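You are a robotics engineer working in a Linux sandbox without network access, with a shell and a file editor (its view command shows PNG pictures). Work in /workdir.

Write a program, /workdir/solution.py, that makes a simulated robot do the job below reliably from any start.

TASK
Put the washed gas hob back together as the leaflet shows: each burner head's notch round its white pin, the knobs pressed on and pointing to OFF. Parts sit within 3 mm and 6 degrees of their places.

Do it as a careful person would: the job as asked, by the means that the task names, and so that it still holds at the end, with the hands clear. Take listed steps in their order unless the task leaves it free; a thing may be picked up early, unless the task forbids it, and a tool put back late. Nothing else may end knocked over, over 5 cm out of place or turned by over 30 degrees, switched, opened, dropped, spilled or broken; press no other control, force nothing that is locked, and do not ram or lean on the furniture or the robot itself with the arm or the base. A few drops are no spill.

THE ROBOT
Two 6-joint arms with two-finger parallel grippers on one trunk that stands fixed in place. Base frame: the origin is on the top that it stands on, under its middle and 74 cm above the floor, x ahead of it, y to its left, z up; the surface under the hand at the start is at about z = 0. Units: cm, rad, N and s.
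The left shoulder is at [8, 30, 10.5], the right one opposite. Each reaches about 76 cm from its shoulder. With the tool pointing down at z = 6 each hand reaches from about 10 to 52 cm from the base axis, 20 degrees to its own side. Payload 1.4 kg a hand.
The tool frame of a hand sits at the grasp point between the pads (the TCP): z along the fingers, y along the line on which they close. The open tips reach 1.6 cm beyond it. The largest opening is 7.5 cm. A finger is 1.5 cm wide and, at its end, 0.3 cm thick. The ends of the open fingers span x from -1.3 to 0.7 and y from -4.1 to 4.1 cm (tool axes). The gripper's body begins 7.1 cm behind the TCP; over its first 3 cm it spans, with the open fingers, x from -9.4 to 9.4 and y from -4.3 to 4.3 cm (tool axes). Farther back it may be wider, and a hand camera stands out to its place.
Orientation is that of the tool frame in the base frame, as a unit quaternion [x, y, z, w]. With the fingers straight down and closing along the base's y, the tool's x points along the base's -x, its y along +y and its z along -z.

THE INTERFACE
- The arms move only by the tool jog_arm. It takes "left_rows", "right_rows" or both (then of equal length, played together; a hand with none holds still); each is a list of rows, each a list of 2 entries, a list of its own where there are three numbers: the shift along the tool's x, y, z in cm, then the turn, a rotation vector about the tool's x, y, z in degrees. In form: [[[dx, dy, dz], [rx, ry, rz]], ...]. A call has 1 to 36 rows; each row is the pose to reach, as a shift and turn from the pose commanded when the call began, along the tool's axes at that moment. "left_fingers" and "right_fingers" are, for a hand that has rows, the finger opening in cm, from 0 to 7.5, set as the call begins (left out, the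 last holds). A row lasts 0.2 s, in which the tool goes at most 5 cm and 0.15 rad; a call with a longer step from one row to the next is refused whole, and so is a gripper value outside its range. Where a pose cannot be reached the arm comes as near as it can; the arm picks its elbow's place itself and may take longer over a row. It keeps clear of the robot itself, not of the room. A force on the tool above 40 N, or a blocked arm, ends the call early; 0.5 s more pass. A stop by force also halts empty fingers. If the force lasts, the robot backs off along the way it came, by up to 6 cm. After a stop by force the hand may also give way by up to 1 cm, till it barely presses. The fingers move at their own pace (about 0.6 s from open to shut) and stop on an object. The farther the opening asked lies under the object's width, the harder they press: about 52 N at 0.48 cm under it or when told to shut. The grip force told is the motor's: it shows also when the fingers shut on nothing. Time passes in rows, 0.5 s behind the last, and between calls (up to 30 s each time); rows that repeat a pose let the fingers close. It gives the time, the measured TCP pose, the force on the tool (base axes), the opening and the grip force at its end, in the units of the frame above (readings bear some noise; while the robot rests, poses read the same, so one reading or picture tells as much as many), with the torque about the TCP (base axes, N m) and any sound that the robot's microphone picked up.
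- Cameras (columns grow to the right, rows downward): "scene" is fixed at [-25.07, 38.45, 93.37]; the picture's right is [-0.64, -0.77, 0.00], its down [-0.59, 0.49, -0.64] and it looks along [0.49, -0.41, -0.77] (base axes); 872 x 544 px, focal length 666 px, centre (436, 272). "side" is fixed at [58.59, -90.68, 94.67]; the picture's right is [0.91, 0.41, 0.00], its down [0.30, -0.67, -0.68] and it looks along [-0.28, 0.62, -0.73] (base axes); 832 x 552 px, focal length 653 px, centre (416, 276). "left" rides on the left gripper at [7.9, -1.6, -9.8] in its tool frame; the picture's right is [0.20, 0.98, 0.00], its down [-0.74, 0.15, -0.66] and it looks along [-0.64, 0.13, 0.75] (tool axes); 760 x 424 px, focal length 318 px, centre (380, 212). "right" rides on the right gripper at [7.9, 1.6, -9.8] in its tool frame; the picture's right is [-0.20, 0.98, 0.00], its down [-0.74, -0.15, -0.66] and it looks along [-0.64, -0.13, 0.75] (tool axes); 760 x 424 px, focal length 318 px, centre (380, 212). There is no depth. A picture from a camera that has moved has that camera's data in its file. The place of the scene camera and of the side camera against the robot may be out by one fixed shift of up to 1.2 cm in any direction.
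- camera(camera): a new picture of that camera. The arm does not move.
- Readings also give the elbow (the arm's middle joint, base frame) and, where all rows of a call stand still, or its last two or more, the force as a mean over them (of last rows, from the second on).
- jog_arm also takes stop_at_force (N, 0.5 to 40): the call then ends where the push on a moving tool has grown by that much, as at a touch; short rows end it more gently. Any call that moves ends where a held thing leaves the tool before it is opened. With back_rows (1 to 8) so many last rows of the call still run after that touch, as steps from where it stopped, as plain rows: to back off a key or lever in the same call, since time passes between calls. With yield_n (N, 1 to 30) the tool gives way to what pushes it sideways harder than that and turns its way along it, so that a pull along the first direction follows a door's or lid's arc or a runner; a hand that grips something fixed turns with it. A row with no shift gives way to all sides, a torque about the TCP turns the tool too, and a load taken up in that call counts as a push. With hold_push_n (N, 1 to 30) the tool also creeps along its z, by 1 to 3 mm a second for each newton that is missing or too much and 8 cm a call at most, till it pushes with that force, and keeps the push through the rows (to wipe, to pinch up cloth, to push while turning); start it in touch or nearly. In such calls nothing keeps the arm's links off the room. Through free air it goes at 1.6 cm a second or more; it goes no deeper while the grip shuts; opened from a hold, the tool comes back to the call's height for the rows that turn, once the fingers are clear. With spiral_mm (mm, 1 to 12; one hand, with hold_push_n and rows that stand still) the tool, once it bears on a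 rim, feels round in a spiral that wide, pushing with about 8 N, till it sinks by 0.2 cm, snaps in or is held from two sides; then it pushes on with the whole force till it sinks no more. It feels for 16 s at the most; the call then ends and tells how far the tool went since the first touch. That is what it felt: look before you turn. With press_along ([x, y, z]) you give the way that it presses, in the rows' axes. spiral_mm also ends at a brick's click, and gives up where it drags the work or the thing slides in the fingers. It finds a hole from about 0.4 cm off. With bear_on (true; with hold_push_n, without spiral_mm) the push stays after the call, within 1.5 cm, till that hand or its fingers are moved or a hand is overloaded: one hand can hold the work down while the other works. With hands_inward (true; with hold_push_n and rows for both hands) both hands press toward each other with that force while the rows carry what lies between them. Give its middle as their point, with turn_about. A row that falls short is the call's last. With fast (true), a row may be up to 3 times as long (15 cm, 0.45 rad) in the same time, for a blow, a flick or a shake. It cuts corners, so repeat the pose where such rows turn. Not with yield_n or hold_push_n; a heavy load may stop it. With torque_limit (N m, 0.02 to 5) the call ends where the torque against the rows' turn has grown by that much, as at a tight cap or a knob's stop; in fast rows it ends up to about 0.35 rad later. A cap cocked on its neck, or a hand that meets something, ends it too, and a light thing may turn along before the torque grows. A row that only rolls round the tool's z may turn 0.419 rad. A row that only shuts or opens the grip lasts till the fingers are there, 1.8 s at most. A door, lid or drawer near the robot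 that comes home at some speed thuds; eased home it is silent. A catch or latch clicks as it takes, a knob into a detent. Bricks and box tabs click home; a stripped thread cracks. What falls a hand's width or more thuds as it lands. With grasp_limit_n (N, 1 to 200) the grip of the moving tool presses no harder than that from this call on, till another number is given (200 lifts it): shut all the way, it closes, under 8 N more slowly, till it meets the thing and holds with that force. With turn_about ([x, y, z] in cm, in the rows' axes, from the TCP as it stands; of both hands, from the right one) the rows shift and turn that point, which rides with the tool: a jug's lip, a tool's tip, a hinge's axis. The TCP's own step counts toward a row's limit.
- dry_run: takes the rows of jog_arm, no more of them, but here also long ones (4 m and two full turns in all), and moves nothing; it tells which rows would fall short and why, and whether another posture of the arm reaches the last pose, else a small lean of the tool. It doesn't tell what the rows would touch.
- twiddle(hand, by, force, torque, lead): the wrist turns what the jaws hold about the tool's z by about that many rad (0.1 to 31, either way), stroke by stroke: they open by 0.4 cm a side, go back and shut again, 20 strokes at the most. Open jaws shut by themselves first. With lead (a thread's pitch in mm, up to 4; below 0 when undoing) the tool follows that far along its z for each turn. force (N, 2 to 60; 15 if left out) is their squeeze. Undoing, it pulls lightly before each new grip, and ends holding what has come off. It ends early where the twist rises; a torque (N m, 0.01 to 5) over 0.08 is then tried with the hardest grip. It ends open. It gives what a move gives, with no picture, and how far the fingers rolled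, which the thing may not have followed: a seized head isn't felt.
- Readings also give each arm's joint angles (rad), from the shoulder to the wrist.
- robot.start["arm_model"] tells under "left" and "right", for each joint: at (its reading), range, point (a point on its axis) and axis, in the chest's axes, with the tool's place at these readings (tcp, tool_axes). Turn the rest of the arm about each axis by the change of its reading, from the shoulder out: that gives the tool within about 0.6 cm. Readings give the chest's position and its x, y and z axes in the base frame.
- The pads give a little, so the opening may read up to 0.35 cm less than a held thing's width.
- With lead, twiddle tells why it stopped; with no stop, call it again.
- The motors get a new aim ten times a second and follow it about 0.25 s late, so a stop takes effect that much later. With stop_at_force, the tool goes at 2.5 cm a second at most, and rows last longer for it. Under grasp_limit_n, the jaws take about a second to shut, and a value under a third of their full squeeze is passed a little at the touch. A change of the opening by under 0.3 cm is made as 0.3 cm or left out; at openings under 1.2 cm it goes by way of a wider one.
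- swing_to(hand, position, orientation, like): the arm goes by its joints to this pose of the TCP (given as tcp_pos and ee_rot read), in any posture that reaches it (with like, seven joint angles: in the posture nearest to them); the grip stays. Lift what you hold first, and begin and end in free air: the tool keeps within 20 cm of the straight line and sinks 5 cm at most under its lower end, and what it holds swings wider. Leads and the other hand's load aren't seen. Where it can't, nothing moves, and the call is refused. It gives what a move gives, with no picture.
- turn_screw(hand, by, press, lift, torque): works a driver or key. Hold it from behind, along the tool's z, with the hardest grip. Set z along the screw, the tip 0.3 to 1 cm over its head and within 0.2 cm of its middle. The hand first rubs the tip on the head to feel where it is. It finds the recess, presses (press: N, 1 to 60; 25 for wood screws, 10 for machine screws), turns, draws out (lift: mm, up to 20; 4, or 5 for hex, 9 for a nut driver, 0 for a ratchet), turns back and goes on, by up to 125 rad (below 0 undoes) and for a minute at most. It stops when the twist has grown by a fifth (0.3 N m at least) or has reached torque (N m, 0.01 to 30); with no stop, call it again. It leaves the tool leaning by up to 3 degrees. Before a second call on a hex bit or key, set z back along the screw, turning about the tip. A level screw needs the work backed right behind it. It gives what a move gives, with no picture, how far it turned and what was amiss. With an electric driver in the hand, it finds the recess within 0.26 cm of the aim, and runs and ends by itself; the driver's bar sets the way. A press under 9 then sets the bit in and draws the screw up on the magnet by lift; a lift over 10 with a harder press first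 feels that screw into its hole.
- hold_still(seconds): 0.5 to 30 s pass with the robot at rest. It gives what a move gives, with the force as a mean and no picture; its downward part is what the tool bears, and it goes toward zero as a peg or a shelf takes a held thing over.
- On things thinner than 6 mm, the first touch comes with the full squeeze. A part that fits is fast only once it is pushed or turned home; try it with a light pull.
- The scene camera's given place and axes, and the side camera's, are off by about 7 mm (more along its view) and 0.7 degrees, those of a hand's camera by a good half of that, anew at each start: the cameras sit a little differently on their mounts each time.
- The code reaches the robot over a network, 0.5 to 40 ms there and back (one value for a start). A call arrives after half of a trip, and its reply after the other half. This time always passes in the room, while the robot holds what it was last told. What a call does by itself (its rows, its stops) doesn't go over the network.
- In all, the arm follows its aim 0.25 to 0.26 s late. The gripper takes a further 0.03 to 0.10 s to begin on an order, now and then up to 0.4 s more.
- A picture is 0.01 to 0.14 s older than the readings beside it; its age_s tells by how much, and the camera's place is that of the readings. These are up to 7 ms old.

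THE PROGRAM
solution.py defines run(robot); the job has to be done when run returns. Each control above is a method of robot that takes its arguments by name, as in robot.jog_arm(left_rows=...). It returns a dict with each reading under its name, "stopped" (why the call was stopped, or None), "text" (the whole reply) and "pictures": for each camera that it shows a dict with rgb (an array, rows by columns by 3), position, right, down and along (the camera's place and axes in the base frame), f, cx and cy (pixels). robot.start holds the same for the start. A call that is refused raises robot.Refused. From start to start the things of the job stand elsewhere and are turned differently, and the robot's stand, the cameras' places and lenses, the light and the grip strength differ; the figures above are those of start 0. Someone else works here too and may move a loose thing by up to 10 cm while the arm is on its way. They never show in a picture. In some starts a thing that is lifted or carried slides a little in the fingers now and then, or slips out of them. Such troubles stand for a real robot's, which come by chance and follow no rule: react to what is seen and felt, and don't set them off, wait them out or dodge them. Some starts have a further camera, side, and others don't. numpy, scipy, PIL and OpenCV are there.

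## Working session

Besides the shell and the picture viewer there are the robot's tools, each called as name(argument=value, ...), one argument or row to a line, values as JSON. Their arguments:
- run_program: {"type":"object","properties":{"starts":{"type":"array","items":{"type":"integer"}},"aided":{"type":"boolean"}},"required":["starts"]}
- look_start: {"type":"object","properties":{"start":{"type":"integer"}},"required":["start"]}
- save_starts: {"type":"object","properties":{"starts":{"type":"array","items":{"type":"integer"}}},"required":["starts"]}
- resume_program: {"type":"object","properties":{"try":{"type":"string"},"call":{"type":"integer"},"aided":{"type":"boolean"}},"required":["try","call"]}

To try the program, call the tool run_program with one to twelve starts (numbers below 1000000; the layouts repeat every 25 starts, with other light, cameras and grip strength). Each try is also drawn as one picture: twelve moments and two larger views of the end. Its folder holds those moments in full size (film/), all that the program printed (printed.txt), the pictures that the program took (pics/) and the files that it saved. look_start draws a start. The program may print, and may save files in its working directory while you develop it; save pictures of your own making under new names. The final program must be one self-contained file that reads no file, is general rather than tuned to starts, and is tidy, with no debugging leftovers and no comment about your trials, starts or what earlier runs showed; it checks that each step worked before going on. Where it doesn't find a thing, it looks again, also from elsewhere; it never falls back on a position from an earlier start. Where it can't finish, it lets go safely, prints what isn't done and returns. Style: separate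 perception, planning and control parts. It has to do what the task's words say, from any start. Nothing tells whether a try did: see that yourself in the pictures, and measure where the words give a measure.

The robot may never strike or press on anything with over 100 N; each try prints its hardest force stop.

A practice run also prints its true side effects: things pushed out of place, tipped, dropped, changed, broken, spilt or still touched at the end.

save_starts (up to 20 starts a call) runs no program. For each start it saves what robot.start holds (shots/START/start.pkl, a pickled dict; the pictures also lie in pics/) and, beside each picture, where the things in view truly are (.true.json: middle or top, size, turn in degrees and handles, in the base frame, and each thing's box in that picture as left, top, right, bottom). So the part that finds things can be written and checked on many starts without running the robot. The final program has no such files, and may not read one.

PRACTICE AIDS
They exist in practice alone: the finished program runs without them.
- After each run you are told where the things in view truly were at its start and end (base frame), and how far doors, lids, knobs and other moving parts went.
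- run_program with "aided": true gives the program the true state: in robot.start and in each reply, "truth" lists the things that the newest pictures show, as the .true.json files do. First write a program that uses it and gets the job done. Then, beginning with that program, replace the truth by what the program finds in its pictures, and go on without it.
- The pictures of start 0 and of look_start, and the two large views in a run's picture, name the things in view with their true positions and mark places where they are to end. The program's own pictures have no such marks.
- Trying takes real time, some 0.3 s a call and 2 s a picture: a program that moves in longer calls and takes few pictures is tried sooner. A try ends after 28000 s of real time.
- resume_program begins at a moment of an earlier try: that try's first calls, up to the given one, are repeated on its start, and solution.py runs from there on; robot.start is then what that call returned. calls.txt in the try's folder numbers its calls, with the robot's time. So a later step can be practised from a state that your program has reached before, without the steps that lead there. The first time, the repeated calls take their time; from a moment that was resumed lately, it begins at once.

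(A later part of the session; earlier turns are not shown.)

```bash
cd /workdir/dev; cat p8_control.py; cat p6_scene.py
```

```text
# ======================================================================================
# Control: one arm with soft joints
# ======================================================================================


class Mishap(Exception):
    """Something went otherwise than planned; the step can be tried again."""


class Shortfall(Mishap):
    """The arm came only near to where it was sent."""


class Hand:
    """Drives one arm by its joints.

    The joints are springs: to bear a load or to press, they are sent beyond the posture that they are to keep.
    Friction makes them stop some millimetres short. In fine moves the command therefore swings by DITHER, which
    keeps the joints loose and hardly moves the fingers. What they then still miss by is learned as their bias.
    """

    DITHER = np.array([13, -30, 24, -17, -12, 18]) / 1000
    STEP, TURN, FADE = 4.5, 0.145, 14

    def __init__(self, robot, side):
        self.robot, self.side, self.nominal = robot, side, Arm(robot.start, side)
        self.heard = ""
        self.note(robot.start)
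        self.told_mount = inv(self.nominal.tool(self.q)) @ View(robot.start["pictures"][side]).told
        self.mount, self.bias = self.told_mount, np.zeros(6)
        self.posture, self.aim = None, None
        self.load, self.held, self.hold = None, None, None

    def note(self, reply):
        """Takes the readings. The tool's place is given more finely than the joints, so it refines them."""
        self.q = self.nominal.joints(reply[self.side + "_joint angles"])
        self.refine(pose(reply[self.side + "_tcp_pos"], self.nominal.tool(self.q)[:3, :3]))
        self.opening = reply[self.side + "_gripper_width"]
        self.heard += str(reply.get("heard", ""))
        return reply

    def refine(self, tool):
        q = self.nominal.solve(tool)[0]
        if np.abs(q - self.q).max() < 0.03:
            self.q = q

    def picture(self):
        picture = self.robot.camera(camera=self.side)["pictures"][self.side]
        self.refine(View(picture).told @ inv(self.told_mount))
        return picture

    def aims(self, postures, push=0.0):
        """The commands that keep the joints at these postures while the load is borne, or pushed down on its seat."""
        aims = postures + self.bias
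        if self.load:
            aims = aims + self.nominal.effort(postures, self.held[:3, 3], self.load.weight - push)
        return np.clip(aims, self.nominal.low + 0.004, self.nominal.high - 0.004)

    def commanded(self):
        """The posture that the arm was last sent to. After a stop, it is sent to the one that it has."""
        if self.aim is None:
            self.posture, self.aim = self.q, self.aims(self.q)
            T = self.nominal.tool(self.aim)
            with contextlib.suppress(self.robot.Refused):
                self.note(self.robot.swing_to(hand=self.side, position=T[:3, 3].tolist(),
                                              orientation=Rotation.from_matrix(T[:3, :3]).as_quat().tolist(),
                                              like=self.nominal.reading(self.aim).tolist()))
        return self.posture

    def _strides(self, postures):
        """How many rows each step between the postures takes at full speed."""
        T = self.nominal.tool(postures)
        turned = Rotation.from_matrix(np.swapaxes(T[:-1, :3, :3], 1, 2) @ T[1:, :3, :3]).magnitude()
        return np.maximum(norm(np.diff(T[:, :3, 3], axis=0)) / self.STEP, turned / self.TURN) + 1e-9

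    def _rows(self, aims):
        """The aims as rows. Their turns go on past a half turn rather than jump."""
        rows, turned = [], np.zeros(3)
        for T in inv(self.nominal.tool(self.aim)) @ self.nominal.tool(aims):
            short = turn_vector(T)
            turned = min(short, short - 2 * np.pi * unit(short), key=lambda way: norm(way - turned))
            rows.append([T[:3, 3].tolist(), np.degrees(turned).tolist()])
        return {self.side + "_rows": rows}

    def play(self, postures, fingers=None, push=0.0):
        """Plays one row for each posture, or more where a step is too long for one."""
        self.commanded()
        aims = np.r_[[self.aim], self.aims(postures, push)]
        strides = self._strides(aims)
        aims = np.concatenate([np.linspace(a, b, int(n) + 2)[1:] for a, b, n in zip(aims, aims[1:], strides)])
        orders = {} if fingers is None else {self.side + "_fingers": float(fingers)}
        for chunk in np.array_split(aims, -(-len(aims) // (36 if strides.sum() < 20 else 21))):
            try:
                reply = self.note(self.robot.jog_arm(**self._rows(chunk), **orders))
            except self.robot.Refused as refusal:
                reply = {"stopped": refusal}
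            if reply["stopped"]:
                self.aim = None
                raise Mishap(f"the {self.side} arm was stopped ({reply['stopped']})")
            if "out of reach" in reply["text"]:
                self.aim = None
                raise Shortfall(f"the {self.side} arm falls short")
            self.aim, orders = chunk[-1], {}
        self.posture = postures[-1]

    def follow(self, postures, speed=0.92, fingers=None):
        """Moves through the postures in straight joint moves, easing in and out."""
        legs = zip([self.commanded(), *postures], postures)
        fine = np.concatenate([np.linspace(a, b, int(np.abs(b - a).max() / 0.02) + 2) for a, b in legs])
        way = np.r_[0, np.cumsum(self._strides(fine))] / speed
        count = int(np.ceil(way[-1])) + (2 if way[-1] > 0.7 else 0)
        steps = np.minimum(1, np.minimum(np.arange(count) + 1, count - np.arange(count)) / 3 + 0.17)
        marks = np.cumsum(steps) / steps.sum() * way[-1]
        self.play(np.stack([np.interp(marks, way, column) for column in fine.T], 1), fingers)

    def allows(self, postures):
        """Asks the robot whether it would let the arm take these postures, one after the other."""
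        try:
            return "fall short" not in self.robot.dry_run(**self._rows(self.aims(postures)))["text"]
        except self.robot.Refused:
            return True

    def can_follow(self, postures):
        legs = zip([self.commanded(), *postures], postures)
        return self.allows(np.concatenate([np.linspace(a, b, 1 + 24 // len(postures))[1:] for a, b in legs]))

    def line(self, arm, goals, step):
        """Postures that take the tool from goal to goal in straight lines."""
        tools = []
        for T, goal in zip([arm.tool(self.commanded()), *goals], goals):
            way = twist(inv(T) @ goal)
            count = int(max(norm(way[:3]) / step, norm(way[3:]) / 0.04)) + 1
            tools += [T @ from_twist(way * (k + 1) / count) for k in range(count)]
        postures, stretch = arm.solve(np.array(tools))
        if stretch.min() < 0.05 or arm.room(postures).min() < -0.01:
            raise Mishap(f"the {self.side} arm can't reach there")
        return postures

    def shake(self, postures, push=0.0):
        """Plays the postures with as much dither as there is room for. It fades out at the last of them."""
        self.commanded()
        index = np.minimum(np.arange(len(postures) + self.FADE), len(postures) - 1)
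        swing = np.r_[0.6, np.ones(len(postures) - 1), np.linspace(1, 0, self.FADE)] * (-1) ** np.arange(len(index))
        samples = postures[np.linspace(0, len(postures) - 1, 6).astype(int), None]
        for dither in np.outer((1, 0.6, 0.3), self.DITHER):
            if self.allows((samples + [dither, -dither]).reshape(-1, 6)):
                break
        self.play(postures[index] + swing[:, None] * dither, push=np.broadcast_to(push, len(postures))[index])

    def glide(self, arm, *goals):
        """Moves the tool slowly and exactly through goals in free air."""
        postures = self.line(arm, goals, 0.35)
        self.shake(postures)
        self.bias = np.clip(self.bias + 0.6 * (postures[-1] - self.q), -0.025, 0.025)

    def bear_down(self, arm, goals, touch):
        """Takes the load through goals. Under the height `touch` it pushes lightly, and at the end it lets its weight rest."""
        postures = self.line(arm, goals, 0.14)
        heights = (arm.tool(postures) @ self.held)[:, 2, 3]
        push = 1.3 * np.clip((touch + 0.3 - heights) / 0.4, 0, 1)
        rest = np.linspace(1.3, self.load.weight + 1, 3 + int(self.load.weight))
        self.shake(np.r_[postures, [postures[-1]] * len(rest)], np.r_[push, rest])

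    def press(self, force):
        """Pushes the load straight down with this force, or pulls it up, and eases off again. Returns what was heard."""
        push, self.heard = force * np.r_[np.linspace(0.1, 1, 10), [1] * 4, np.linspace(0.9, 0, 8)], ""
        self.play(np.array([self.commanded()] * len(push)), push=push)
        return self.heard

    def is_holding(self):
        return self.opening > 0.4 * self.hold.width

    def grip(self, opening):
        self.play(np.array([self.commanded()] * 2), opening)
class HandView(View):
    """A picture of a hand's camera, which is placed by the arm's joints."""

    def __init__(self, picture, hand):
        super().__init__(picture)
        self.owner, self.wobble = hand.side, np.r_[[0.1] * 3, [rad(0.3)] * 3]
        self.arm, self.q, self.mount, self.opening = hand.nominal, hand.q, hand.mount, hand.opening

    def place(self, errors):
        return self.arm.erring(errors).tool(self.q) @ self.mount

    def fingers(self, mount):
        return [(shape, inv(mount) @ pose((0, sign * self.opening / 2, 0))) for sign, shape in FINGERS.items()]


def fit_mount(views):
    """Where a hand's camera truly sits in the tool's frame, from the outlines of the fingers; None if they don't show."""
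    told = views[0].mount

    def target(view, k):
        return Target(view.pinned(told), view.fingers(told)[k][0], lambda x: view.fingers(told @ from_twist(x))[k][1])

    targets = [target(view, k) for view in views for k in (0, 1)]
    for each in targets:
        each.view.blockers = []
    fits = [Fit(targets, [0.4] * 3 + [rad(0.3)] * 3, (*start, 0, 0, 0, 0), (10, 6, 3, 2, 2))
            for start in itertools.product((-0.4, 0, 0.4), repeat=2)]
    best = max(fits, key=lambda fit: fit.score)
    return told @ from_twist(best.x) if best.score > 0.6 else None


def measure(view, kind, expected, across, angle, hiding=()):
    """Fits a part that is about at `expected` in the camera's frame, give or take these spreads.

    Its surroundings hide the same pieces of it wherever the fit takes it, so that it gains nothing by sinking.
    """
    pinned, hiding = view.pinned(inv(expected)), [(shape, inv(expected) @ T) for shape, T in hiding]
    turned = np.diff(kind.shape.slots[:2]) * (0, 1, -1) if kind.family == "head" else [0]
    parts = [Thing(Estimate(), kind).guess(flat(0, 0, 0, yaw), across, angle, across, angle) for yaw in turned]
    return max((Sighting(pinned, part, around=[(shape, inv(part.pose) @ T) for shape, T in hiding]) for part in parts),
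               key=Sighting.merit)


def measure_seated(view, kind, expected, hiding):
    """Fits a part that should sit in its seat. It takes clear signs to find that it doesn't."""
    snug, free = (measure(view, kind, expected, across, angle, hiding) for across, angle in ((0.08, rad(1.2)), (0.4, rad(6))))
    return free if free.outdoes(snug) else snug


def plausible(sighting, least=0.66):
    """Whether what was fitted looks like that kind of part, in outline and in colour."""
    kind, tone = sighting.thing.kind, sighting.tone()
    sharp, upright = sighting.resolution >= SHARP, tilt_of(sighting.pose) < TOPPLED
    if kind.family == "head":
        low, high = 0.42 if upright and not sharp else 0.28, 1.5
    else:
        low, high = 0, 0.85 if sharp or kind is RING else 0.55
    unmarked = kind is KNOB and upright and sighting.agreement("mark") < 0.3
    mirroring = kind.family == "cap" and sharp and not upright
    score = min(sighting.score, sighting.support() + (0.15 if mirroring else 0.03)) if sighting.thing.astray else sighting.score
    return (score > least and sighting.shown > 0.4 and low < tone.mean() < high and tone.max() < 1.4 * tone.min()
            and not unmarked)


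class Scene:
    """All that is known of the table: the hob, the parts that lie about and the parts that are in place."""

    def __init__(self):
        self.estimate, self.hands = Estimate(), {}
        self.hob, self.loose, self.placed, self.views = None, [], [], []
        self.doubts, self.fallen = [], set()

    def add_hand(self, hand):
        self.hands[hand.side] = hand
        self.estimate.enter(hand.side, Arm.USUAL_ERRORS, Arm.ERROR_SPREADS)

    def arm(self, hand):
        return hand.nominal.erring(self.estimate.of(hand.side))

    def camera(self, view):
        return view.place(self.estimate.of(view.owner))

    def view(self, name, picture):
        if name in self.hands:
            view = HandView(picture, self.hands[name])
            view.blockers = view.fingers(view.mount) + [(PALM, inv(view.mount))]
        else:
            view = View(picture)
            view.owner = name
            if not len(self.estimate.index(name)):
                self.estimate.enter(name, np.zeros(6), [0.9, 0.9, 1.1] + [rad(0.6)] * 3)
        world = inv(self.camera(view))
        view.blockers += [(MAST, world)]
        view.blockers += [(self.arm(hand).body(hand.q, whole=side != name), world) for side, hand in self.hands.items()]
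        return view

    def keep(self, view):
        """Keeps a view, to tell later where the table is bare."""
        view.layers.clear()
        self.views = self.views[-24:] + [view]

    def assembly(self):
        """The shapes of the hob and of what is in place on it, with their poses."""
        return [(shape, self.hob.pose @ T) for shape, T in [(HOB.shape, np.eye(4)), *self.placed]] if self.hob else []

    def things(self, without=None, doubtful=True):
        """The shapes on the table with their poses."""
        things = [(part.shape, part.pose) for part in self.loose if part is not without and (doubtful or not part.doubtful)]
        return things + ([] if without is self.hob else self.assembly())

    def hiding(self, view, without=None):
        """What may hide something in a view, with poses in the camera's frame."""
        world, hand = inv(self.camera(view)), self.hands.get(view.owner)
        things = [(shape, world @ T) for shape, T in self.things(without, doubtful=False)]
        if hand and hand.load and without is not hand:
            things.append((hand.load.shape, inv(view.mount) @ hand.held))
        return things

    def find_hob(self, view):
        for T in Plan(view, self.camera(view), 0.4).hobs():
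            hob = Thing(self.estimate, HOB).guess(T, 3.0, rad(4))
            sighting = Sighting(view, hob, start=None if view.owner in self.hands else T)
            if sighting.score > 0.68 and sighting.shown > 0.4 and sighting.agreement("cup") > 0.6:
                sighting.accept()
                self.hob = hob
                return
            self.estimate.forget(hob)

    def sight_hob(self, view, hiding=()):
        """Finds the hob in a view, learning from it how that camera errs. None if it doesn't show well."""
        sighting = Sighting(view, self.hob, self.placed, hiding=self.hiding(view, self.hob) + list(hiding))
        least, count = (0.45, 25) if sighting.doubt < 0.5 else (0.58, 36)
        if sighting.score < max(least, count / (sighting.fit.count + 1)) or sighting.surprise > 7:
            return None
        sighting.accept()
        return sighting

    def on_table(self, points):
        """Which of these points are where a loose part can lie: on the table, but not under the hob or the leaflet."""
        x, y, _ = apply(inv(self.hob.pose), points).T
        return (x > TABLE_FRONT) & (x < WALL_AT - 1) & ((x < -HOB_HALF[0] - 1) | (np.abs(y) > HOB_HALF[1] + 1))

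    def search(self, view, kinds):
        """Looks for parts of these kinds all over the table in a view, and adds them to the loose ones."""
        camera = self.camera(view)
        plan, hiding = Plan(view, camera, 0.25), [(shape, inv(camera) @ T) for shape, T in self.assembly()]
        for kind in kinds if plan.grid.size else ():
            peaks = plan.peaks(plan.circles(kind.circles, kind.shape.dark), 0.55, 40)
            spots = np.array([(*at, kind.height / 2) for _, at in peaks]).reshape(-1, 3)
            for at in spots[self.on_table(spots) & view.in_sight(apply(inv(camera), spots), hiding)][:5]:
                part = Thing(self.estimate, kind)
                sighting = examine(view, part, flat(*at[:2]), hiding)
                self.estimate.forget(part)
                if plausible(sighting):
                    self._note(part, sighting)

    def search_astray(self, view, kind, near):
        """Looks for a part that may lie anyhow, on the table or on the hob, within two hands' widths of a place."""
        camera, hiding, perch = self.camera(view), self.hiding(view), self.perch(view, kind)
        if perch is not None:
            return self.add(kind, perch, astray=True)
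        spots = np.array([(x, y, z) for x in range(-20, 21, 5) for y in range(-20, 21, 5) for z in (0, 5, 7.5)
                          if np.hypot(x, y) < 23]) + (*near[:2], 0)
        outside = (np.abs(apply(inv(self.hob.pose), spots)[:, :2]) - HOB_HALF).max(1)
        usable = np.where(spots[:, 2] > 0, outside < 1, self.on_table(spots) | (np.abs(outside) <= 1))
        usable &= view.in_sight(apply(inv(camera), spots + UP))
        poses = [shifted(T, spot) for spot, askew in zip(spots[usable], outside[usable] < 2 * kind.radius)
                 for T in fallen_poses(kind, askew)]
        tried = [T[:3, 3] for shape, T in self.things(doubtful=False) if shape is kind.shape] * 4
        fresh = (T for T in likely_poses(view, camera, kind, poses, 3.6) if sum(norm(T[:3, 3] - at) < 2.5 for at in tried) < 4)
        for T in itertools.islice(fresh, 16):
            tried.append(T[:3, 3])
            part = Thing(self.estimate, kind, astray=True)
            sighting = examine(view, part, T, hiding)
            self.estimate.forget(part)
            if plausible(sighting, 0.6) and self.rests(kind, sighting.pose) and self.is_solid(view, sighting):
                self._note(part, sighting, 0.06 * np.exp(-np.square(norm(T[:2, 3] - near[:2]) / 12)))

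    def rests(self, kind, T):
        """Whether a part at T would lie on something, within nothing, and no more askew than it can."""
        points = apply(T, kind.shape.samples[:, :3])
        things = self.things(doubtful=False)
        gap = min(shape.distance(place, points).min() for shape, place in things)
        twins = [place for shape, place in things if shape is kind.shape and norm((place - T)[:3, 3]) < 1.5]
        behind = min(shape.distance(self.hob.pose, points).min() for shape in (STANDS, WALL))
        steady = gap < 1.5 or np.abs(tilt_of(T) - rad([0, *kind.topples])).min() < rad(12)
        return (-1.2 < min(gap, points[:, 2].min()) < 2.2 and behind > -1.5 and steady and not twins
                and apply(inv(self.hob.pose), T[:3, 3])[0] > TABLE_FRONT)

    def is_solid(self, view, sighting):
        """Whether a find has no burner going through it, and hides the known edges that are behind it."""
        kind, agreement = sighting.thing.kind, []
        things = [(shape, inv(self.camera(view)) @ T) for shape, T in self.assembly()]
        *at, z = apply(inv(things[0][1]) @ sighting.seen, kind.waist)
        top = CUP_TOP if kind.family == "head" else CAP_SEAT + CAP_BOTTOM
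        if kind.radius < 5 and z < top - 0.1 and norm(np.subtract(list(BURNERS.values()), at)).min() < 2:
            return False
        for shape, seen in things:
            edges = Edges(view, shape, seen, [other for other in things if other[1] is not seen]).measure(2)
            hidden = kind.shape.entry(sighting.seen, np.zeros(3), apply(seen, edges.points), 0.25) < 1.02
            agreement += edges.agreement()[hidden].tolist()
        return sum(agreement) < 0.4 * (len(agreement) + 6)

    def perch(self, view, kind, without=None):
        """The pose of a cap that is seen to lie on its head, or None. Against the dark ring it is hard to find otherwise."""
        if kind not in CAP_PLACES:
            return None
        expected = inv(self.camera(view)) @ self.hob.pose @ CAP_PLACES[kind]
        if view.f < SHARP * expected[2, 3] or not view.in_sight(expected[None, :3, 3])[0]:
            return None
        sighting = measure_seated(view, kind, expected, self.hiding(view, without))
        if sighting.merit() > 0.5 and sighting.shown > 0.6 and self.is_solid(view, sighting):
            return self.camera(view) @ sighting.seen
        return None

    def _note(self, part, sighting, bonus=0.0):
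        """Keeps a find, unless a better one has its place."""
        T = sighting.pose
        part.merit = sighting.score * min(1, sighting.shown / 0.8) ** 0.5 - 0.5 / sighting.resolution + bonus
        part.merit -= 0.06 * sum(kind is part.kind and norm(T[:3, 3] - at) < 4 for kind, at in self.doubts)
        part.astray = part.astray and not part.lies_flat(T)
        rivals = [other for other in self.loose
                  if norm((other.pose - T)[:2, 3]) < 0.7 * (other.kind.radius + part.kind.radius)]
        if all(part.merit > other.merit for other in rivals):
            for other in rivals:
                self.remove(other)
            self.loose.append(part.near(T, 1.0))

    def add(self, kind, T, astray=False):
        """Notes a part that the robot itself has left at T."""
        part = Thing(self.estimate, kind, astray).near(T, 1.0)
        part.merit = 1.0
        self.loose.append(part)
        return part

    def remove(self, part):
        self.loose.remove(part)
        self.estimate.forget(part)

    def dismiss(self, part):
        """Drops a find that wasn't borne out. The same find counts for less the next time."""
        self.doubts.append((part.kind, part.pose[:3, 3]))
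        self.remove(part)

    def parts(self, kind, merit=0.0):
        """The finds of a kind, the surest first, but before them any big one that lies on the hob."""
        return sorted((part for part in self.loose if part.kind is kind and part.merit > merit),
                      key=lambda part: -part.merit - (kind.radius > 5 and part.pose[2, 3] > HOB_TOP - 1))

    def sight_part(self, view, part):
        """Finds a loose part from close by, where it was or near it. None if it isn't there."""
        if part.astray and not part.examined and self.sight_hob(view):
            perch = self.perch(view, part.kind, part)
            if perch is not None:
                part.guess(perch, 0.1, height=0.1, tilt=rad(1.5)).examined = True
        hiding, before = self.hiding(view, part), part.pose
        sighting = Sighting(view, part, hiding=hiding) if part.examined else None
        if not (sighting and sighting.score > 0.55 and sighting.shown > 0.3 and sighting.surprise < 4.5):
            sighting = Sighting(view, part.near(before, 1.0), hiding=hiding, tags=ROUND_TAGS)
            sighting = examine(view, part, self._likeliest(view, part, sighting.pose, hiding), hiding)
            if part.astray and part.lies_flat(sighting.pose):
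                part.astray = False
                sighting = examine(view, part, sighting.pose, hiding)
            least = 0.74 if part.astray and part.kind is KNOB else 0.6
            if not plausible(sighting, least) or part.astray and not self.is_solid(view, sighting):
                part.near(before, 1.0)
                return None
        sighting.accept()
        part.merit = max(part.merit, sighting.score)
        part.examined |= sighting.resolution >= (SHARP if part.kind.radius < 5 else 0.7 * SHARP)
        return sighting

    def _likeliest(self, view, part, T, hiding):
        """The pose T, unless a part of this kind has had a fall and this one turns out to lie in another way."""
        kind = part.kind
        if kind not in self.fallen or not kind.topples:
            return T
        part.astray, (x, y, z) = True, apply(T, kind.waist)
        poses = [shifted(each, (x, y, z - 1 if z > 4 else 0)) for each in fallen_poses(kind, False)]
        options = [T, poses[0], poses[-1]] + likely_poses(view, self.camera(view), kind, poses[1:-1], 1.5)[:4]
        return max((examine(view, part, option, hiding) for option in options), key=Sighting.merit).pose

    def sight_load(self, view):
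        """The pose in the tool's frame of the part that the view's hand holds, or None if it isn't there."""
        hand = self.hands[view.owner]
        expected, hiding = inv(view.mount) @ hand.held, self.hiding(view, hand)
        sighting = measure(view, hand.load, expected, 0.15, rad(2.5), hiding)
        for across, angle, unless in ((0.4, rad(4), 0.65), (0.5, rad(12), 0.52)):
            if sighting.score < unless:
                wider = measure(view, hand.load, expected, across, angle, hiding)
                sighting = wider if wider.outdoes(sighting) else sighting
        return view.mount @ sighting.seen if sighting.score > 0.38 else None

    def sight_turn(self, view, kind, place):
        """By how much a head under its cap is turned from its place on the hob; None if its slots don't show."""
        hob = self.sight_hob(view)
        if hob is None:
            return None
        world = inv(hob.seen @ place)
        around = [(shape, world @ T) for shape, T in self.hiding(view) if shape is not kind.shape]
        head = Thing(Estimate(), kind).guess(np.eye(4), 0.1, rad(3), 0.05, rad(1))
        best = max((Sighting(view.pinned(world), head, around=around, start=flat(0, 0, 0, rad(yaw))) for yaw in (0, -5, 5)),
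                   key=lambda each: each.agreement("slot") - abs(yaw_of(each.pose)))
        return yaw_of(best.pose) if best.agreement("slot") > 0.5 else None

    def is_bare(self, at, radius):
        """Whether one of the views of the table shows it bare all over this circle."""
        grid = np.stack(np.meshgrid(*[np.arange(-radius, radius, 0.4)] * 2, [0.0]), -1)[:, :, 0]
        within = norm(grid) < radius
        for view in self.views:
            points = apply(inv(self.camera(view)), grid + (*at[:2], 0))
            if view.in_sight(points[within]).mean() > 0.97 and view.f / points[..., 2].max() > 3:
                colours = np.log(view.read(view.pixels(points), view.rgb) + 30)
                detail = cv2.GaussianBlur(colours, (0, 0), 0.8) - cv2.GaussianBlur(colours, (0, 0), 3)
                if np.abs(detail[within]).max() < 0.1 and np.ptp(np.median(colours[within], axis=0)) < 0.35:
                    return True
        return False
```

```bash
cd /workdir/dev; cat p7_plan.py; cat dbg.py | head -120; cat sm
```

```text
# ======================================================================================
# Planning: clearances, paths, grasps and places to look from
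# ======================================================================================

TALLEST = 6.3


def finger_spheres(opening):
    """Spheres (x, y, z, radius) in the tool's frame that outline both fingers, and what their backs sweep as they shut."""
    levels, points, r = np.array(FINGER_LEVELS[::-1]), [], 0.13
    for k, z in enumerate((FINGER_TIP - r, 0.2, -1.4, -3.3, -5.3, -0.6, -2.35, -4.3)):
        back, front, outer = (np.interp(z, levels[:, 0], levels[:, column]) for column in (1, 2, 4))
        outer += opening / 2 - r
        points += [(x, outer, z) for x in np.linspace(back + r, front - r, 3 if k < 5 else 1)]
        points += [(back + r, y, z) for y in np.arange(outer - 1, max(opening / 2 - 1, 0), -1) if z < -1]
    return np.array([(x, sign * y, z, r) for x, y, z in points for sign in (1, -1)])


def load_spheres(kind, held):
    """Spheres in the tool's frame that outline a held part."""
    a = np.linspace(0, 2 * np.pi, 16, endpoint=False)
    low = {"head": HEAD_BOTTOM, "cap": CAP_BOTTOM}.get(kind.family, 0)
    rings = ((kind.radius, low), (kind.radius, kind.height), (kind.radius / 2, 0))
    points = np.concatenate([np.c_[r * np.cos(a), r * np.sin(a), 0 * a + z] for r, z in rings])
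    return np.c_[apply(held, points), np.zeros(len(points))]


class Planner:
    """Plans for one arm among obstacles, each a shape with its pose."""

    PALM_SPHERES = np.array([(x, y, -9.4, 3.0) for x in (-7, -2) for y in (-3.5, 0, 3.5)]
                            + [(8.5, 1.2, -10.8, 3.1), (8.5, -1.2, -10.8, 3.1), (4, 0, -13, 2.4)])
    MARGIN, WEIGHTS = 2.0, (1, 1, 1, 0.4, 0.3, 0.2)

    def __init__(self, arm, obstacles, opening=7.5, load=None):
        self.arm, self.obstacles, self.opening = arm, obstacles, opening
        self.load = np.zeros((0, 4)) if load is None else load_spheres(*load)
        self.spheres = np.r_[finger_spheres(opening), self.PALM_SPHERES, self.load]
        self.bounds = arm.low + (0.05, 0.05, 0.44, 0.05, 0.05, 0.05), arm.high - 0.05  # the elbow stays bent on the way

    def distance(self, points):
        """From each point to the nearest obstacle or the table."""
        return np.min([points[..., 2]] + [shape.distance(T, points) for shape, T in self.obstacles], axis=0)

    def clearances(self, q):
        """How far the arm and its load stay from the obstacles, from the table and from the robot itself."""
        links, radii = link_spheres(self.arm.links(q))
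        points = np.concatenate([carried(self.arm.tool(q), self.spheres), links], -2)
        radii = np.r_[self.spheres[:, 3], radii]
        return ((self.distance(points) - radii).min(-1), (points[..., 2] - radii).min(-1),
                self.arm.leeway(q, self.opening, self.load))

    def rate(self, T, least=0.12):
        """What it costs to hold the tool at these poses: more the tighter it gets, and inf if it can't be done."""
        q, stretch = self.arm.solve(T)
        room = self.arm.room(q)
        able = (stretch > 0.7) & (room > 0.06)
        cost = np.full(able.shape, np.inf)
        if able.any():
            clear, height, own = self.clearances(q[able])
            clear = np.where(clear < height - 1e-6, clear, np.maximum(clear, 3))
            soft = 2 * np.exp(-clear / 0.6) + 3 * np.exp(-np.maximum(clear, 0) / 0.2)
            soft += 6 * np.exp(-own / 0.8) + 2 * np.exp(-room[able] / 0.1)
            soft += 3 * np.exp(-stretch[able] / 2.5) + 0.05 * np.square(q[able][:, 4:]).sum(1)
            cost[able] = np.where((clear > least) & (height > 0.05) & (own > 0), soft, np.inf)
        return cost

    def _vias(self, start, goal):
        """Raised postures to pass through, each with what it costs."""
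        vias = []
        for like, out, up in itertools.product((start, goal, (start + goal) / 2), range(12, 37, 6), range(21, 38, 4)):
            shoulder, elbow, stretch = self.arm.bend(out, up)
            pitch = like[1:4].sum() - shoulder - elbow
            kept = min(pitch, self.arm.high[3] - 0.1)
            if stretch > 2:
                vias.append([like[0], shoulder, elbow, kept, *like[4:], 0.02 * up + 2 * (pitch - kept)])
        vias = np.array(vias)
        vias = vias[(vias[:, :6] == np.clip(vias[:, :6], *self.bounds)).all(1)]
        return vias[:, :6], vias[:, 6]

    def path(self, start, goal):
        """Postures to pass through in straight joint moves, or None. It keeps low, yet above whatever may lie about."""
        ends = np.array([start, goal])
        tips, (clear, height, own) = self.arm.tool(ends)[:, :3, 3], self.clearances(ends)

        def lack(q):
            offsets = self.arm.tool(q)[..., None, :3, 3] - tips
            away, aside = norm(offsets), np.maximum(norm(offsets[..., :2]) - 3, 0)
            needs = (np.minimum(self.MARGIN, (clear - 0.2 + 0.15 * away).min(-1)),
                     np.minimum(TALLEST + 1, (height - 0.5 + 0.35 * aside).min(-1)),
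                     np.minimum(1.2, (own - 0.3 + 0.1 * away).min(-1)))
            return np.subtract(needs, self.clearances(q)).max(0)

        def free(a, b):
            return lack(np.linspace(a, b, int(np.abs(b - a).max() / 0.035) + 2)).max() <= 0

        return self._route(start, goal, lack, free) or self._detour(start, goal, lack, free)

    def _route(self, start, goal, lack, free):
        """The shortest free way that is straight or leads through raised postures."""
        vias, tolls = self._vias(start, goal)
        usable = lack(vias) <= 0
        nodes = np.r_[[start, goal], vias[usable]]
        costs = norm((nodes[:, None] - nodes) * self.WEIGHTS) + np.r_[0.1, 0.1, tolls[usable]]
        is_free = functools.cache(lambda i, j: free(nodes[i], nodes[j]))
        for _ in range(200):
            route, before = [1], dijkstra(costs, indices=0, return_predecessors=True)[1]
            if before[1] < 0:
                break
            while route[0]:
                route.insert(0, before[route[0]])
            blocked = [leg for leg in zip(route, route[1:]) if not is_free(*leg)]
            if not blocked:
                return list(nodes[route[1:]])
            costs[tuple(zip(*blocked))] = np.inf
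        return None

    def _detour(self, start, goal, lack, free):
        """Bends the straight way at four points, by trial and error, till it is free."""
        draws, best = np.random.default_rng(0), np.linspace(start, goal, 6)[None]
        spread = np.outer((0, 1, 1, 1, 1, 0), (0.1, 0.25, 0.25, 0.25, 0.2, 0.3))
        for _ in range(30):
            ways = draws.normal(best.mean(0), spread, (40, 6, 6))
            ways[:, 1:-1] = np.clip(ways[:, 1:-1], *self.bounds)
            ways = np.r_[best[:2], ways]
            lengths = norm(np.diff(ways, axis=1) * self.WEIGHTS)
            lacks = np.maximum(lack(np.linspace(ways[:, :-1], ways[:, 1:], 7)[1:]) + 0.15, 0)
            best = ways[np.argsort((lacks.mean(0) + lacks.max(0) + 0.3 * np.square(lengths)).sum(1))[:7]]
            if all(free(*leg) for leg in zip(best[0], best[0, 1:])):
                return list(best[0, 1:])
            spread = 0.6 * spread + 0.4 * best.std(0)
        return None

    def lookouts(self):
        """Postures from which the hand's camera overlooks the table."""
        grid = itertools.product(range(-135, 136, 15), (17, 23, 30, 37, 45), (12, 17, 24), (-15, 0, 15, 30), range(-90, 91, 45))
        azimuth, out, z, lean, aside = np.array(list(grid), float).T
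        at = self.arm.base + np.c_[out * np.cos(rad(azimuth)), out * np.sin(rad(azimuth)), z]
        q, stretch = self.arm.solve(poses(at, tool_axes(rad(azimuth + aside), rad(lean))))
        q = q[(stretch > 3) & (self.arm.room(q) > 0.12)]
        clear, height, own = self.clearances(q)
        return q[(clear > 3.5) & (height > TALLEST + 3) & (own > 2)]


def prospect(cameras, points):
    """How well each of these hand camera poses shows each point, from 0 to 1, fingers allowed for."""
    sight = points - cameras[:, None, :3, 3]
    right, down, along = np.moveaxis(sight @ cameras[:, :3, :3], -1, 0)
    framed = (np.abs(right) < along) & (down > -0.58 * along) & (down < 0.55 * along)
    framed &= (down < 0.03 * along) | (np.abs(right) > 0.6 * along)
    return framed * np.clip((-sight[..., 2] / norm(sight) - 0.35) / 0.3, 0, 1) * np.minimum(1, 30 / norm(sight))


class Hold:
    """A way to hold a part: the tool's pose in the part's frame, and what speaks against it.

    The fingers shut across `heading` on the upright line through `at`, and reach down to the height `tip`.
    If they come `askew` to that, the part swings into line as they shut.
    """

    def __init__(self, at, heading, lean, tip, width, opening, cost, seats=True, askew=0.0):
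        axes = tool_axes(heading + askew, rad(lean))
        self.heading, self.swing, self.away = heading, flat(*at, 0, askew) @ flat(-at[0], -at[1]), UP
        corners = np.array([(x, 0, FINGER_TIP) for x in FINGER_LEVELS[0][1:3]]) @ axes.T
        contact = axes @ (0.07 + 0.35 * np.clip(lean / 20, -1, 1), 0, FINGER_TIP)
        self.tool = pose((at[0] - contact[0], at[1] - contact[1], tip - corners[:, 2].min()), axes)
        self.width, self.opening, self.cost = width, opening, cost + ((lean - 5) / 28) ** 2
        self.seating_cost = (max(0, lean - 25) / 10) ** 2 if seats else np.inf


def holds(kind):
    """All ways to hold a kind of part. The dearer ones open less, or take it higher, for where there is little room."""
    leans, family, R = range(-30, 41, 5), kind.family, kind.radius
    if family == "ring":
        return [Hold((0, side * (R - 0.12)), 0, lean, 0.55, 0.24, 2.2, 0) for side in (1, -1) for lean in leans]
    if family == "cap":
        return [Hold((0, 0), 0, lean, 0.62, 2 * R, min(7.5, 2 * R + gap), cost)
                for gap, cost in ((2, 0), (0.9, 1.5)) for lean in leans]
    if family == "head":
        return [Hold((0, 0), rad(180 + aside + back), lean, tip, 2 * R, min(7.5, 2 * R + gap),
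                     cost + (aside / 70) ** 2 + back / 180)
                for gap, tip, cost in ((2, 1.35, 0), (0.9, 1.75, 2)) for aside in range(-56, 57, 8) for back in (0, 180)
                for lean in leans]
    if family == "knob":
        ways = ((0, 1.7, 3.1, 0), (0, 2.0, 2.1, 1.5), (0.7, 2.0, 2.1, 3), (-0.7, 2.0, 2.1, 3))
        return ([Hold((along, 0), heading, lean, tip, 1.1, opening, cost)
                 for along, tip, opening, cost in ways for heading in (0, np.pi) for lean in leans]
                + [Hold((0, 0), rad(heading), lean, 0.4, 3.45, 5.2, 3, False) for heading in range(0, 360, 15) for lean in leans])
    return [Hold((out, 0), rad(back), lean, 4.9, 0.73, 2.8, (out - 3.2) / 2 + abs(askew) / 4 + (back == 0) / 4,
                 not askew, rad(askew))
            for out in (3.2, 5.2) for back in (0, 180) for askew in (0, -12, 12, -24, 24) for lean in range(-25, 61, 5)]


def symmetries(kind):
    """The turns about its axis that leave a part as it is."""
    return poses(np.zeros(3), turns(2, np.arange(0, 2 * np.pi - 1e-6, kind.period or rad(10))))


HOLDS = {kind: holds(kind) for kind in KINDS}


def rate_holds(arm, obstacles, kind, T, rise, chosen=None):
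    """For each hold of a part at T: the least cost of it there and `rise` above, and the part's pose that gives it."""
    options, frames = HOLDS[kind], T @ symmetries(kind)
    chosen = np.ones(len(options), bool) if chosen is None else chosen
    costs = np.full((len(options), len(frames)), np.inf)
    for opening in {hold.opening for hold in options}:
        rows = np.flatnonzero(chosen & [hold.opening == opening for hold in options])
        if len(rows):
            planner = Planner(arm, obstacles, opening)
            tools = frames @ np.array([options[i].tool for i in rows])[:, None]
            raised = poses(tools[..., :3, 3] + rise * T[:3, 2], tools[..., :3, :3])
            costs[rows] = planner.rate(tools) + planner.rate(raised)
    return costs.min(1), frames[costs.argmin(1)]


class Seat:
    """A part's place on the hob. `under` is the seat of a part that it may drag round as it goes on."""

    # For each family: the heights it is carried to and lined up at, that of the rim it has to pass, the one under
    # which it is in, and the degrees it is canted by on the way in (below 0 if it goes round the rim, not into it).
    ENTRIES = {"ring": (4.4, 1.1, 0.44, 0.25, -3), "head": (2.8, 1.7, 1.17, 0.3, 6), "cap": (2.4, 1.15, 0.66, 0.42, 6),
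               "support": (6.3, 2.4, 1.73, 0.5, -2.5), "knob": (2.8, 1.5, 1.0, 0.45, 0)}

    def __init__(self, name, kind, at, z=0.0, yaw=0.0, under=None):
        self.name, self.kind, self.pose, self.under = name, kind, flat(*at, z, rad(yaw)), under
        self.high, self.low, self.rim, self.entered, self.cant = self.ENTRIES[kind.family]

    def fits(self, off):
        """Whether a part that is off its place by this pose sits right. All but a support are centred by their seat."""
        return (norm(off[:2, 3]) < (0.22 if self.kind is SUPPORT else 0.3) and -0.35 < off[2, 3] < 0.22
                and tilt_of(off) < rad(2.4 if self.kind.radius > 5 else 4.5) and abs(yaw_of(off)) < rad(4))

    def settled(self, off):
        """Where in its seat a part most likely lies that is seen to be off it by this pose."""
        return flat(*off[:2, 3] * (0.8 if self.kind is SUPPORT else 0.3), 0, yaw_of(off))

    def way_in(self, heading):
        """Poses, from the seat, that work a part in though it is a few millimetres off.

        It comes down canted and to one side, so that its lower edge dips past the rim. It is drawn across till
        that edge meets the wall, which centres it, and is then righted.
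        """
        along = turn((0, 0, heading))[:, 0]
        stages = ((-0.3, self.low, 1), (-0.3, self.rim - 0.1, 1), (0.55, self.rim - 0.3, 1), (0.3, 0.1, 0.3), (0, -0.15, 0))
        return np.array([pose(aside * along + z * UP, turn(np.cross(UP, along) * rad(self.cant) * share))
                         for aside, z, share in stages])


HEAD_SEATS = {size: Seat(f"the {size} burner head", HEADS[size], at, CUP_TOP - HEAD_BOTTOM, 180) for size, at in BURNERS.items()}
STEPS = [[Seat(f"the {size} burner's spill ring", RING, at) for size, at in BURNERS.items()],
         *([seat] for seat in HEAD_SEATS.values()),
         *([Seat(f"the {size} burner cap", CAPS[size], at, CAP_SEAT, under=HEAD_SEATS[size])] for size, at in BURNERS.items()),
         [Seat(f"the {size} burner's pan support", SUPPORT, at, yaw=45) for size, at in BURNERS.items()],
         [Seat(f"the {side} knob", KNOB, at, 0.27) for side, at in zip(("left", "right"), SPINDLES)]]
PICK_RISE = 4.0


def parked(hand):
    """The posture in which an arm waits, drawn in and turned outwards."""
    return np.array([rad(40) * np.sign(hand.nominal.base[1]), -0.7, 0.62, 1.35, 0, 0])


def obstacles(scene, hand, without=None):
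    """What a hand has to keep clear of while the other arm waits."""
< truncated lines 266-315 >
... failed if other is hand]
    return 3 * sum((np.exp(-each).sum(0) for each in unlike), np.zeros(tools.shape[1]))


class Ratings:
    """What all holds of a part cost for a hand, with the part at one place."""

    def __init__(self, scene, hand, part, T, rise, chosen=None):
        self.hand, self.holds = hand, HOLDS[part.kind]
        self.costs, self.frames = rate_holds(scene.arm(hand), obstacles(scene, hand, part), part.kind, T, rise, chosen)
        self.able = np.isfinite(self.costs)

    @classmethod
    def at_seat(cls, scene, hand, part, seat, chosen=None):
        ratings = cls(scene, hand, part, scene.hob.pose @ seat.pose, seat.high, chosen)
        ratings.costs += [hold.seating_cost for hold in ratings.holds]
        ratings.able = np.isfinite(ratings.costs)
        return ratings

    def least(self):
        return self.costs.min()

    def best(self, count):
        """Marks the cheapest holds."""
        costs = self.costs + [hold.cost for hold in self.holds]
        return self.able & (costs <= np.sort(costs)[:count][-1])

    def towards(self, there, failed=()):
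        """The best grasp from here to there."""
        costs = self.costs + there.costs + [hold.cost for hold in self.holds]
        tools = np.array([self.frames, there.frames]) @ np.array([hold.tool for hold in self.holds])
        costs += failure_costs(self.hand, tools, failed)
        i = costs.argmin()
        return Grasp(self.hand, self.holds[i], self.frames[i], there.frames[i], costs[i])


def remoteness(scene, parts, seats):
    """A cost for how far the hand that is nearest to one of these parts has to reach to one of these seats."""
    bases = [min((hand.nominal.base for hand in scene.hands.values()), key=lambda base: norm(base - part.pose[:3, 3]))
             for part in parts]
    return min((max(0, norm((scene.hob.pose @ seat.pose)[:3, 3] - base) - 42) / 5 for base in bases for seat in seats), default=0)


def plan_direct(scene, part, seats, busy, failed):
    """The best grasp that brings a part straight to one of the seats, and that seat. It thinks of the part's twin, too."""
    twins = [other for other in scene.parts(part.kind) if other is not part][:1]
    left_over = {seat: remoteness(scene, twins, [other for other in seats if other is not seat]) for seat in seats}
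    options = []
    for hand in scene.hands.values():
        here = Ratings(scene, hand, part, part.pose, PICK_RISE)
        for seat in seats:
            options.append((here.towards(Ratings.at_seat(scene, hand, part, seat, here.able), failed), seat))
    return min(options, key=lambda option: option[0].cost + 0.4 * (option[0].hand is not busy) + left_over[option[1]])


def plan_twist(scene, seat, busy, failed):
    """The best grasp of a part that is to stay in its seat."""
    ratings = [Ratings.at_seat(scene, hand, Thing(Estimate(), seat.kind), seat) for hand in scene.hands.values()]
    return min((each.towards(each, failed) for each in ratings), key=lambda grasp: grasp.cost + (grasp.hand is not busy))


def free_spots(scene, kind, hands, near, without=None, margin=2.5):
    """Bare spots on the table that these hands reach at ease, the best first."""
    spots = np.array(list(itertools.product(np.arange(14, 50, 3.0), np.arange(-60, 61, 3.0), [0.5])))
    spots = spots[scene.on_table(spots)]
    room = np.min([shape.distance(T, spots) for shape, T in obstacles(scene, hands[0], without)], axis=0) - kind.radius
    strain = np.mean([np.square((norm(spots - hand.nominal.base) - 31) / 7) for hand in hands], axis=0)
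    x, y, _ = apply(inv(scene.hob.pose), spots).T
    room = np.min([room, x - TABLE_FRONT - kind.radius, TABLE_SIDE - np.abs(y) - kind.radius], axis=0)
    rank = np.where(room > margin, strain + 6 / np.maximum(room, 1) + norm(spots - near) / 30, np.inf)
    while np.isfinite(rank.min()):
        spot, bare = spots[rank.argmin()], scene.is_bare(spots[rank.argmin()], kind.radius + 1.5)
        rank[norm(spots - spot) < (7 if bare else 1)] = np.inf
        if bare:
            yield spot


def plan_relays(scene, part, seats, failed):
    """Grasps that bring a part to a spot on the table from which it can go to a seat, each with the cost of both legs."""
    kind, hands = part.kind, list(scene.hands.values())
    first = min((Ratings(scene, hand, part, part.pose, PICK_RISE) for hand in hands), key=Ratings.least)
    lasts = [min((Ratings.at_seat(scene, hand, part, seat) for seat in seats), key=Ratings.least) for hand in hands]
    for last in sorted(lasts, key=lambda each: each.least() + (each.hand is not first.hand)):
        spots = free_spots(scene, kind, [first.hand, last.hand], part.pose[:3, 3], part)
        for spot in itertools.islice(spots, 8 if first.able.any() and last.able.any() else 0):
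            options = []
            for yaw in np.arange(0, kind.period or 1e-3, rad(30)):
                T = flat(*spot[:2], 0, yaw)
                there = first.towards(Ratings(scene, first.hand, part, T, PICK_RISE, first.best(60)), failed)
                onward = Ratings(scene, last.hand, part, T, PICK_RISE, last.best(60)).towards(last)
                options.append((there, there.cost + onward.cost))
            grasp, cost = min(options, key=lambda option: option[1])
            if np.isfinite(cost):
                yield grasp, cost


def toppled_holds(part):
    """Ways to hold a toppled part round its waist, with the fingers shutting along a level line."""
    kind, T = part.kind, part.pose
    (x, y, z), width = apply(T, kind.waist), 2 * kind.radius - 0.05
    across = np.arctan2(T[1, 2], T[0, 2]) + rad(range(0, 360, 20 if tilt_of(T) > rad(165) else 180))
    for heading, lean in itertools.product(across, range(-45, 46, 5)):
        hold = Hold((x, y), heading, lean, max(0.17, z - 0.9), width, min(7.5, width + 2), 0)
        hold.tool, hold.away, hold.cost = inv(T) @ hold.tool, T[2, :3], (lean / 28) ** 2
        yield hold


def turnings(kind, hold, spheres):
    """The poses over the table to which a held part can be turned by leaning the hand, each with its cost."""
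    for lean in range(-70, 71, 5):
        T = kind.lying(tool_axes(hold.heading, rad(lean)) @ hold.tool[:3, :3].T)
        fall = max(0.15, 0.5 - (carried(T @ hold.tool, spheres)[:, 2] - spheres[:, 3]).min())
        tilt = np.degrees(tilt_of(T))
        yield hold.cost + tilt / 6 + 8 * (tilt > 80) + 1.5 * fall + (lean / 40) ** 2, shifted(T, fall * UP)


def plan_righting(scene, part, hand, failed):
    """The best grasp that turns a toppled part as far upright as the hand can, and lets it go low over a bare spot.

    Where it may well fall back, it is left to face so that the next try gets farther.
    """
    kind, options, best = part.kind, list(toppled_holds(part)), Grasp(hand, None, None, None, np.inf)
    planner = Planner(scene.arm(hand), obstacles(scene, hand, part), options[0].opening)
    spots = list(itertools.islice(free_spots(scene, kind, [hand], part.pose[:3, 3], part, 4), 3))
    frames = np.array([flat(*spot[:2], 0, rad(yaw)) for spot in spots for yaw in range(0, 360, 15)])
    tools, ways = np.array([hold.tool for hold in options]), [list(turnings(kind, hold, planner.spheres)) for hold in options]

    def rate(T):
        return planner.rate(T) + planner.rate(poses(T[..., :3, 3] + PICK_RISE * UP, T[..., :3, :3]))

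    takes = rate(part.pose @ tools) + failure_costs(hand, part.pose @ tools[None], failed)
    if not spots or np.isinf(takes.min()):
        return best
    again = rate(frames[:, None] @ kind.lying(part.pose[:3, :3]) @ tools) + [min(way[0] for way in each) for each in ways]
    choices = [(take + cost, hold, T) for take, hold, each in zip(takes, options, ways) for cost, T in each]
    for cost, hold, T in sorted(choices, key=lambda choice: choice[0])[:150]:
        if cost < best.cost:
            total = cost + rate(frames @ T @ hold.tool) + (again.min(1) if tilt_of(T) > rad(45) else 0)
            if total.min() < best.cost:
                best = Grasp(hand, hold, part.pose, frames[total.argmin()] @ T, total.min())
    return best


def like(period, T, planned):
    """The pose T of a part, turned about its axis by whole periods (by anything if 0) to be nearest the planned one."""
    extra = yaw_of(inv(planned) @ T)
    return T @ flat(0, 0, 0, (wrap(extra, period) if period else 0) - extra)
import pickle,time,traceback,resource
np.set_printoptions(suppress=True,linewidth=220,precision=2)
CAP=1500
class Rec:
    def __init__(s,robot): s.r=robot; s.start=robot.start; s.Refused=robot.Refused; s.log=[]; s.t=0; s.truth=None; s.npic=0
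    def __getattr__(s,n):
        f=getattr(s.r,n)
        def g(**k):
            if s.t>CAP: raise RuntimeError('cap')
            try: r=f(**k)
            except s.Refused as e:
                say('REFUSED',n,e); s.log.append((n,k,str(e))); raise
            s.t=r.get('t',s.t); s.truth=r.get('truth',s.truth); s.npic+=n=='camera'
            if n=='jog_arm' and 'out of reach' in r['text']: say('SHORT',r['text'].split('can: ')[1].split('\n')[0])
            if r.get('stopped'): say('STOPPED',n,r['stopped'])
            for l in r['text'].split('\n'):
                if 'sound' in l or 'heard' in l or 'click' in l or 'thud' in l: say('SOUND',l)
            s.log.append((n,k,{a:({c:{x:y for x,y in p.items() if x!='rgb'} for c,p in b.items()} if a=='pictures' else b) for a,b in r.items()})); return r
        return g
_T0=time.time(); _R=None; _F=open('trace.txt','w'); _SNAP=[]
def say(*a):
    print('[%d c%d p%d t%.0f]'%(time.time()-_T0,len(_R.log),_R.npic,_R.t),*a,file=_F,flush=True)
def fmt(v): return '(%.2f %.2f %.2f | %.1f %.1f %.1f)'%(*v[:3],*np.degrees(v[3:]))
def hook(owner,name,before=None,after=None):
    f=getattr(owner,name) if owner else globals()[name]
    def g(*a,**k):
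        if before: before(*a,**k)
        try: r=f(*a,**k)
        except Mishap as e:
            if not hasattr(e,'told'): e.told=1; say('MISHAP in',name,e)
            raise
        if after: after(r,*a,**k)
        return r
    setattr(owner,name,g) if owner else globals().__setitem__(name,g)
def parts(sc): return ' '.join('%s%s(%.0f,%.0f)%.2f'%(p.kind.name[0],p.kind.family[:2]+'*'*p.astray,*p.pose[:2,3],p.merit) for p in sc.loose)
def sg(s): return s and 'sc %.2f n %d sur %.1f dbt %.2f'%(s.score,s.fit.count,s.surprise,s.doubt)
hook(Job,'prepare',after=lambda r,j: say('hob',fmt(twist(j.scene.hob.pose))))
hook(Job,'comb',after=lambda r,j,v: say('comb',v.owner,parts(j.scene)))
hook(Scene,'sight_turn',after=lambda r,*a: say('  head turn',r and '%.1f'%np.degrees(r),[(t['name'][0],t['yaw']) for t in _R.truth or [] if 'burner head' in t['name']])); hook(Job,'true_up'); hook(Job,'fetch')
hook(Job,'serve',lambda j,s: any(e in j.open_seats for e in s) and say('=== serve',s[0].name,'rss',resource.getrusage(0).ru_maxrss//1024,'cpu %.0f'%time.process_time()))
hook(Job,'move')
hook(Job,'reach',after=lambda r,j,h,p,*a: r or say('NO PATH',h.side,p))
hook(Job,'recover',lambda j,h: say('RECOVER',h.side,h.load and h.load.name,'w',h.opening,'at',j.scene.arm(h).tool(h.q)[:3,3]))
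hook(Hand,'press',lambda h,f: say('  press',f,np.round(h.nominal.effort(h.q,h.held[:3,3],-f),2)))
hook(Job,'inspect',after=lambda r,j,h,s,p: say('  inspect',r is not None and fmt(twist(inv(p)@r))))
hook(Job,'locate'); hook(Job,'free_hand'); hook(Job,'let_go',lambda j,h: say('LET GO')); hook(Job,'rise'); hook(Hand,'play')
hook(Job,'engage',after=lambda r,j,h: say('engage',h.side,np.degrees(j.scene.estimate.of(h.side)[:6]),j.scene.estimate.of(h.side)[6:]))
hook(Job,'watch',after=lambda r,j,h,p: say('  watch',p.kind.name,sg(r),fmt(twist(r.pose)),'in tool',fmt(twist(h.mount@r.seen))[:20]))
hook(Job,'pick',lambda j,g,p: say('pick',g.hand.side,'cost %.1f'%g.cost,'lean %.0f'%np.degrees(np.pi-tilt_of(g.hold.tool)),'at',g.hold.tool[:3,3],'open',g.hold.opening),
     lambda r,j,g,p: say('  held vs plan',fmt(twist(g.hold.tool@g.hand.held)),'width',g.hand.opening))
hook(Job,'gauge',after=lambda r,j,h,p: say('  gauge',fmt(r[1]),'lag',(h.nominal.tool(h.q)-h.nominal.tool(h.posture))[:3,3],'w',h.opening))
hook(Hand,'bear_down',lambda h,a,g,t: say('  bear down',len(g)))
hook(Job,'insert',lambda j,h,s: say('insert',s.name))
hook(Job,'put_down',lambda j,h,s: say('put down',len(s),s[:1,:2,3]))
hook(Job,'confirm',after=lambda r,j,h,s,p: say('CONFIRMED',s.name,fmt(twist(inv(p)@j.scene.placed[-1][1]))))
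hook(None,'measure',after=lambda r,v,k,e,*a: say('    measure',sg(r),fmt(twist(inv(e)@r.seen))))
hook(Scene,'sight_hob',after=lambda r,*a: say('    hob',sg(r)))
def state(j):
    sc=j.scene; things=([sc.hob] if sc.hob else [])+sc.loose
    own=[o if isinstance(o,str) else next((i for i,t in enumerate(things) if t is o),-1) for o in sc.estimate.owners]
    return dict(mean=sc.estimate.mean.copy(),cov=sc.estimate.covariance.astype(np.float64),owners=own,
        things=[{**{k:v for k,v in vars(t).items() if k not in('estimate','kind','shape')},'kind':t.kind.name} for t in things],
        hands={s:dict(q=h.q,mount=h.mount,opening=h.opening,load=h.load and h.load.name,held=h.held,posture=h.posture,aim=h.aim,bias=h.bias.copy(),hold=h.hold and dict(vars(h.hold))) for s,h in sc.hands.items()},
        lost=(j.lost and j.lost.name,j.lost_at),open=[s.name for s in j.open_seats],busy=j.busy and j.busy.side)
def snap(r,j,name):
    sc=j.scene
    _SNAP.append(dict(state=state(j),pic=_R.npic,call=len(_R.log),name=name,truth=_R.truth,camera=sc.camera(r),hob=sc.hob and sc.hob.pose,
        placed=[(next(k.name for k in KINDS if k.shape is s),T) for s,T in sc.placed],
        hand=name in sc.hands and dict(q=r.q,mount=r.mount,opening=r.opening,load=sc.hands[name].load and sc.hands[name].load.name,held=sc.hands[name].held,errors=sc.estimate.of(name))))
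hook(Job,'look',after=snap)
_run=run
def run(robot):
    global _R
    _R=Rec(robot)
    try: _run(_R)
    except Exception: say(traceback.format_exc()); print('EXC',traceback.format_exc()[-300:])
    finally: say('end','rss',resource.getrusage(0).ru_maxrss//1024,'cpu %.0f'%time.process_time()); pickle.dump((_R.log,_SNAP),open('log.pkl','wb'))
def print(*a,file=None,**k):
    _F.write(' '.join(map(str,a))+'\n') if file else _F.write('[0 c0 p0 t0] PRINT '+' '.join(map(str,a))+'\n'); _F.flush()
#!/usr/bin/env python3
# sm BATCH : one summary line for each run
import sys,glob,re
for d in sorted(glob.glob(f'/workdir/runs/{sys.argv[1]}_*'),key=lambda d:int(d.split('start')[1])):
    try: L=open(d+'/trace.txt').read().split('\n')
    except OSError: print(d,'no trace'); continue
    t=re.findall(r' t(\d+)\]',L[-2]); s=''
    for l in L:
        if '] pick' in l: s+=' '+l.split('] pick ')[1][0]+re.search(r'lean (-?\d+)',l)[1]
        if 'bear down' in l: s+='.'
        if 'put down' in l: s+='v'
        if 'CONFIRMED' in l: s+='+'
        if 'MISHAP' in l: s+='!'
    print(d.split('_')[-1],'t',*t,'ok',s.count('+'),s)
    for l in L:
        if 'MISHAP' in l or 'Error' in l: print('     ',re.sub(r'^\[\d+ ','[',l)[:130])
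```

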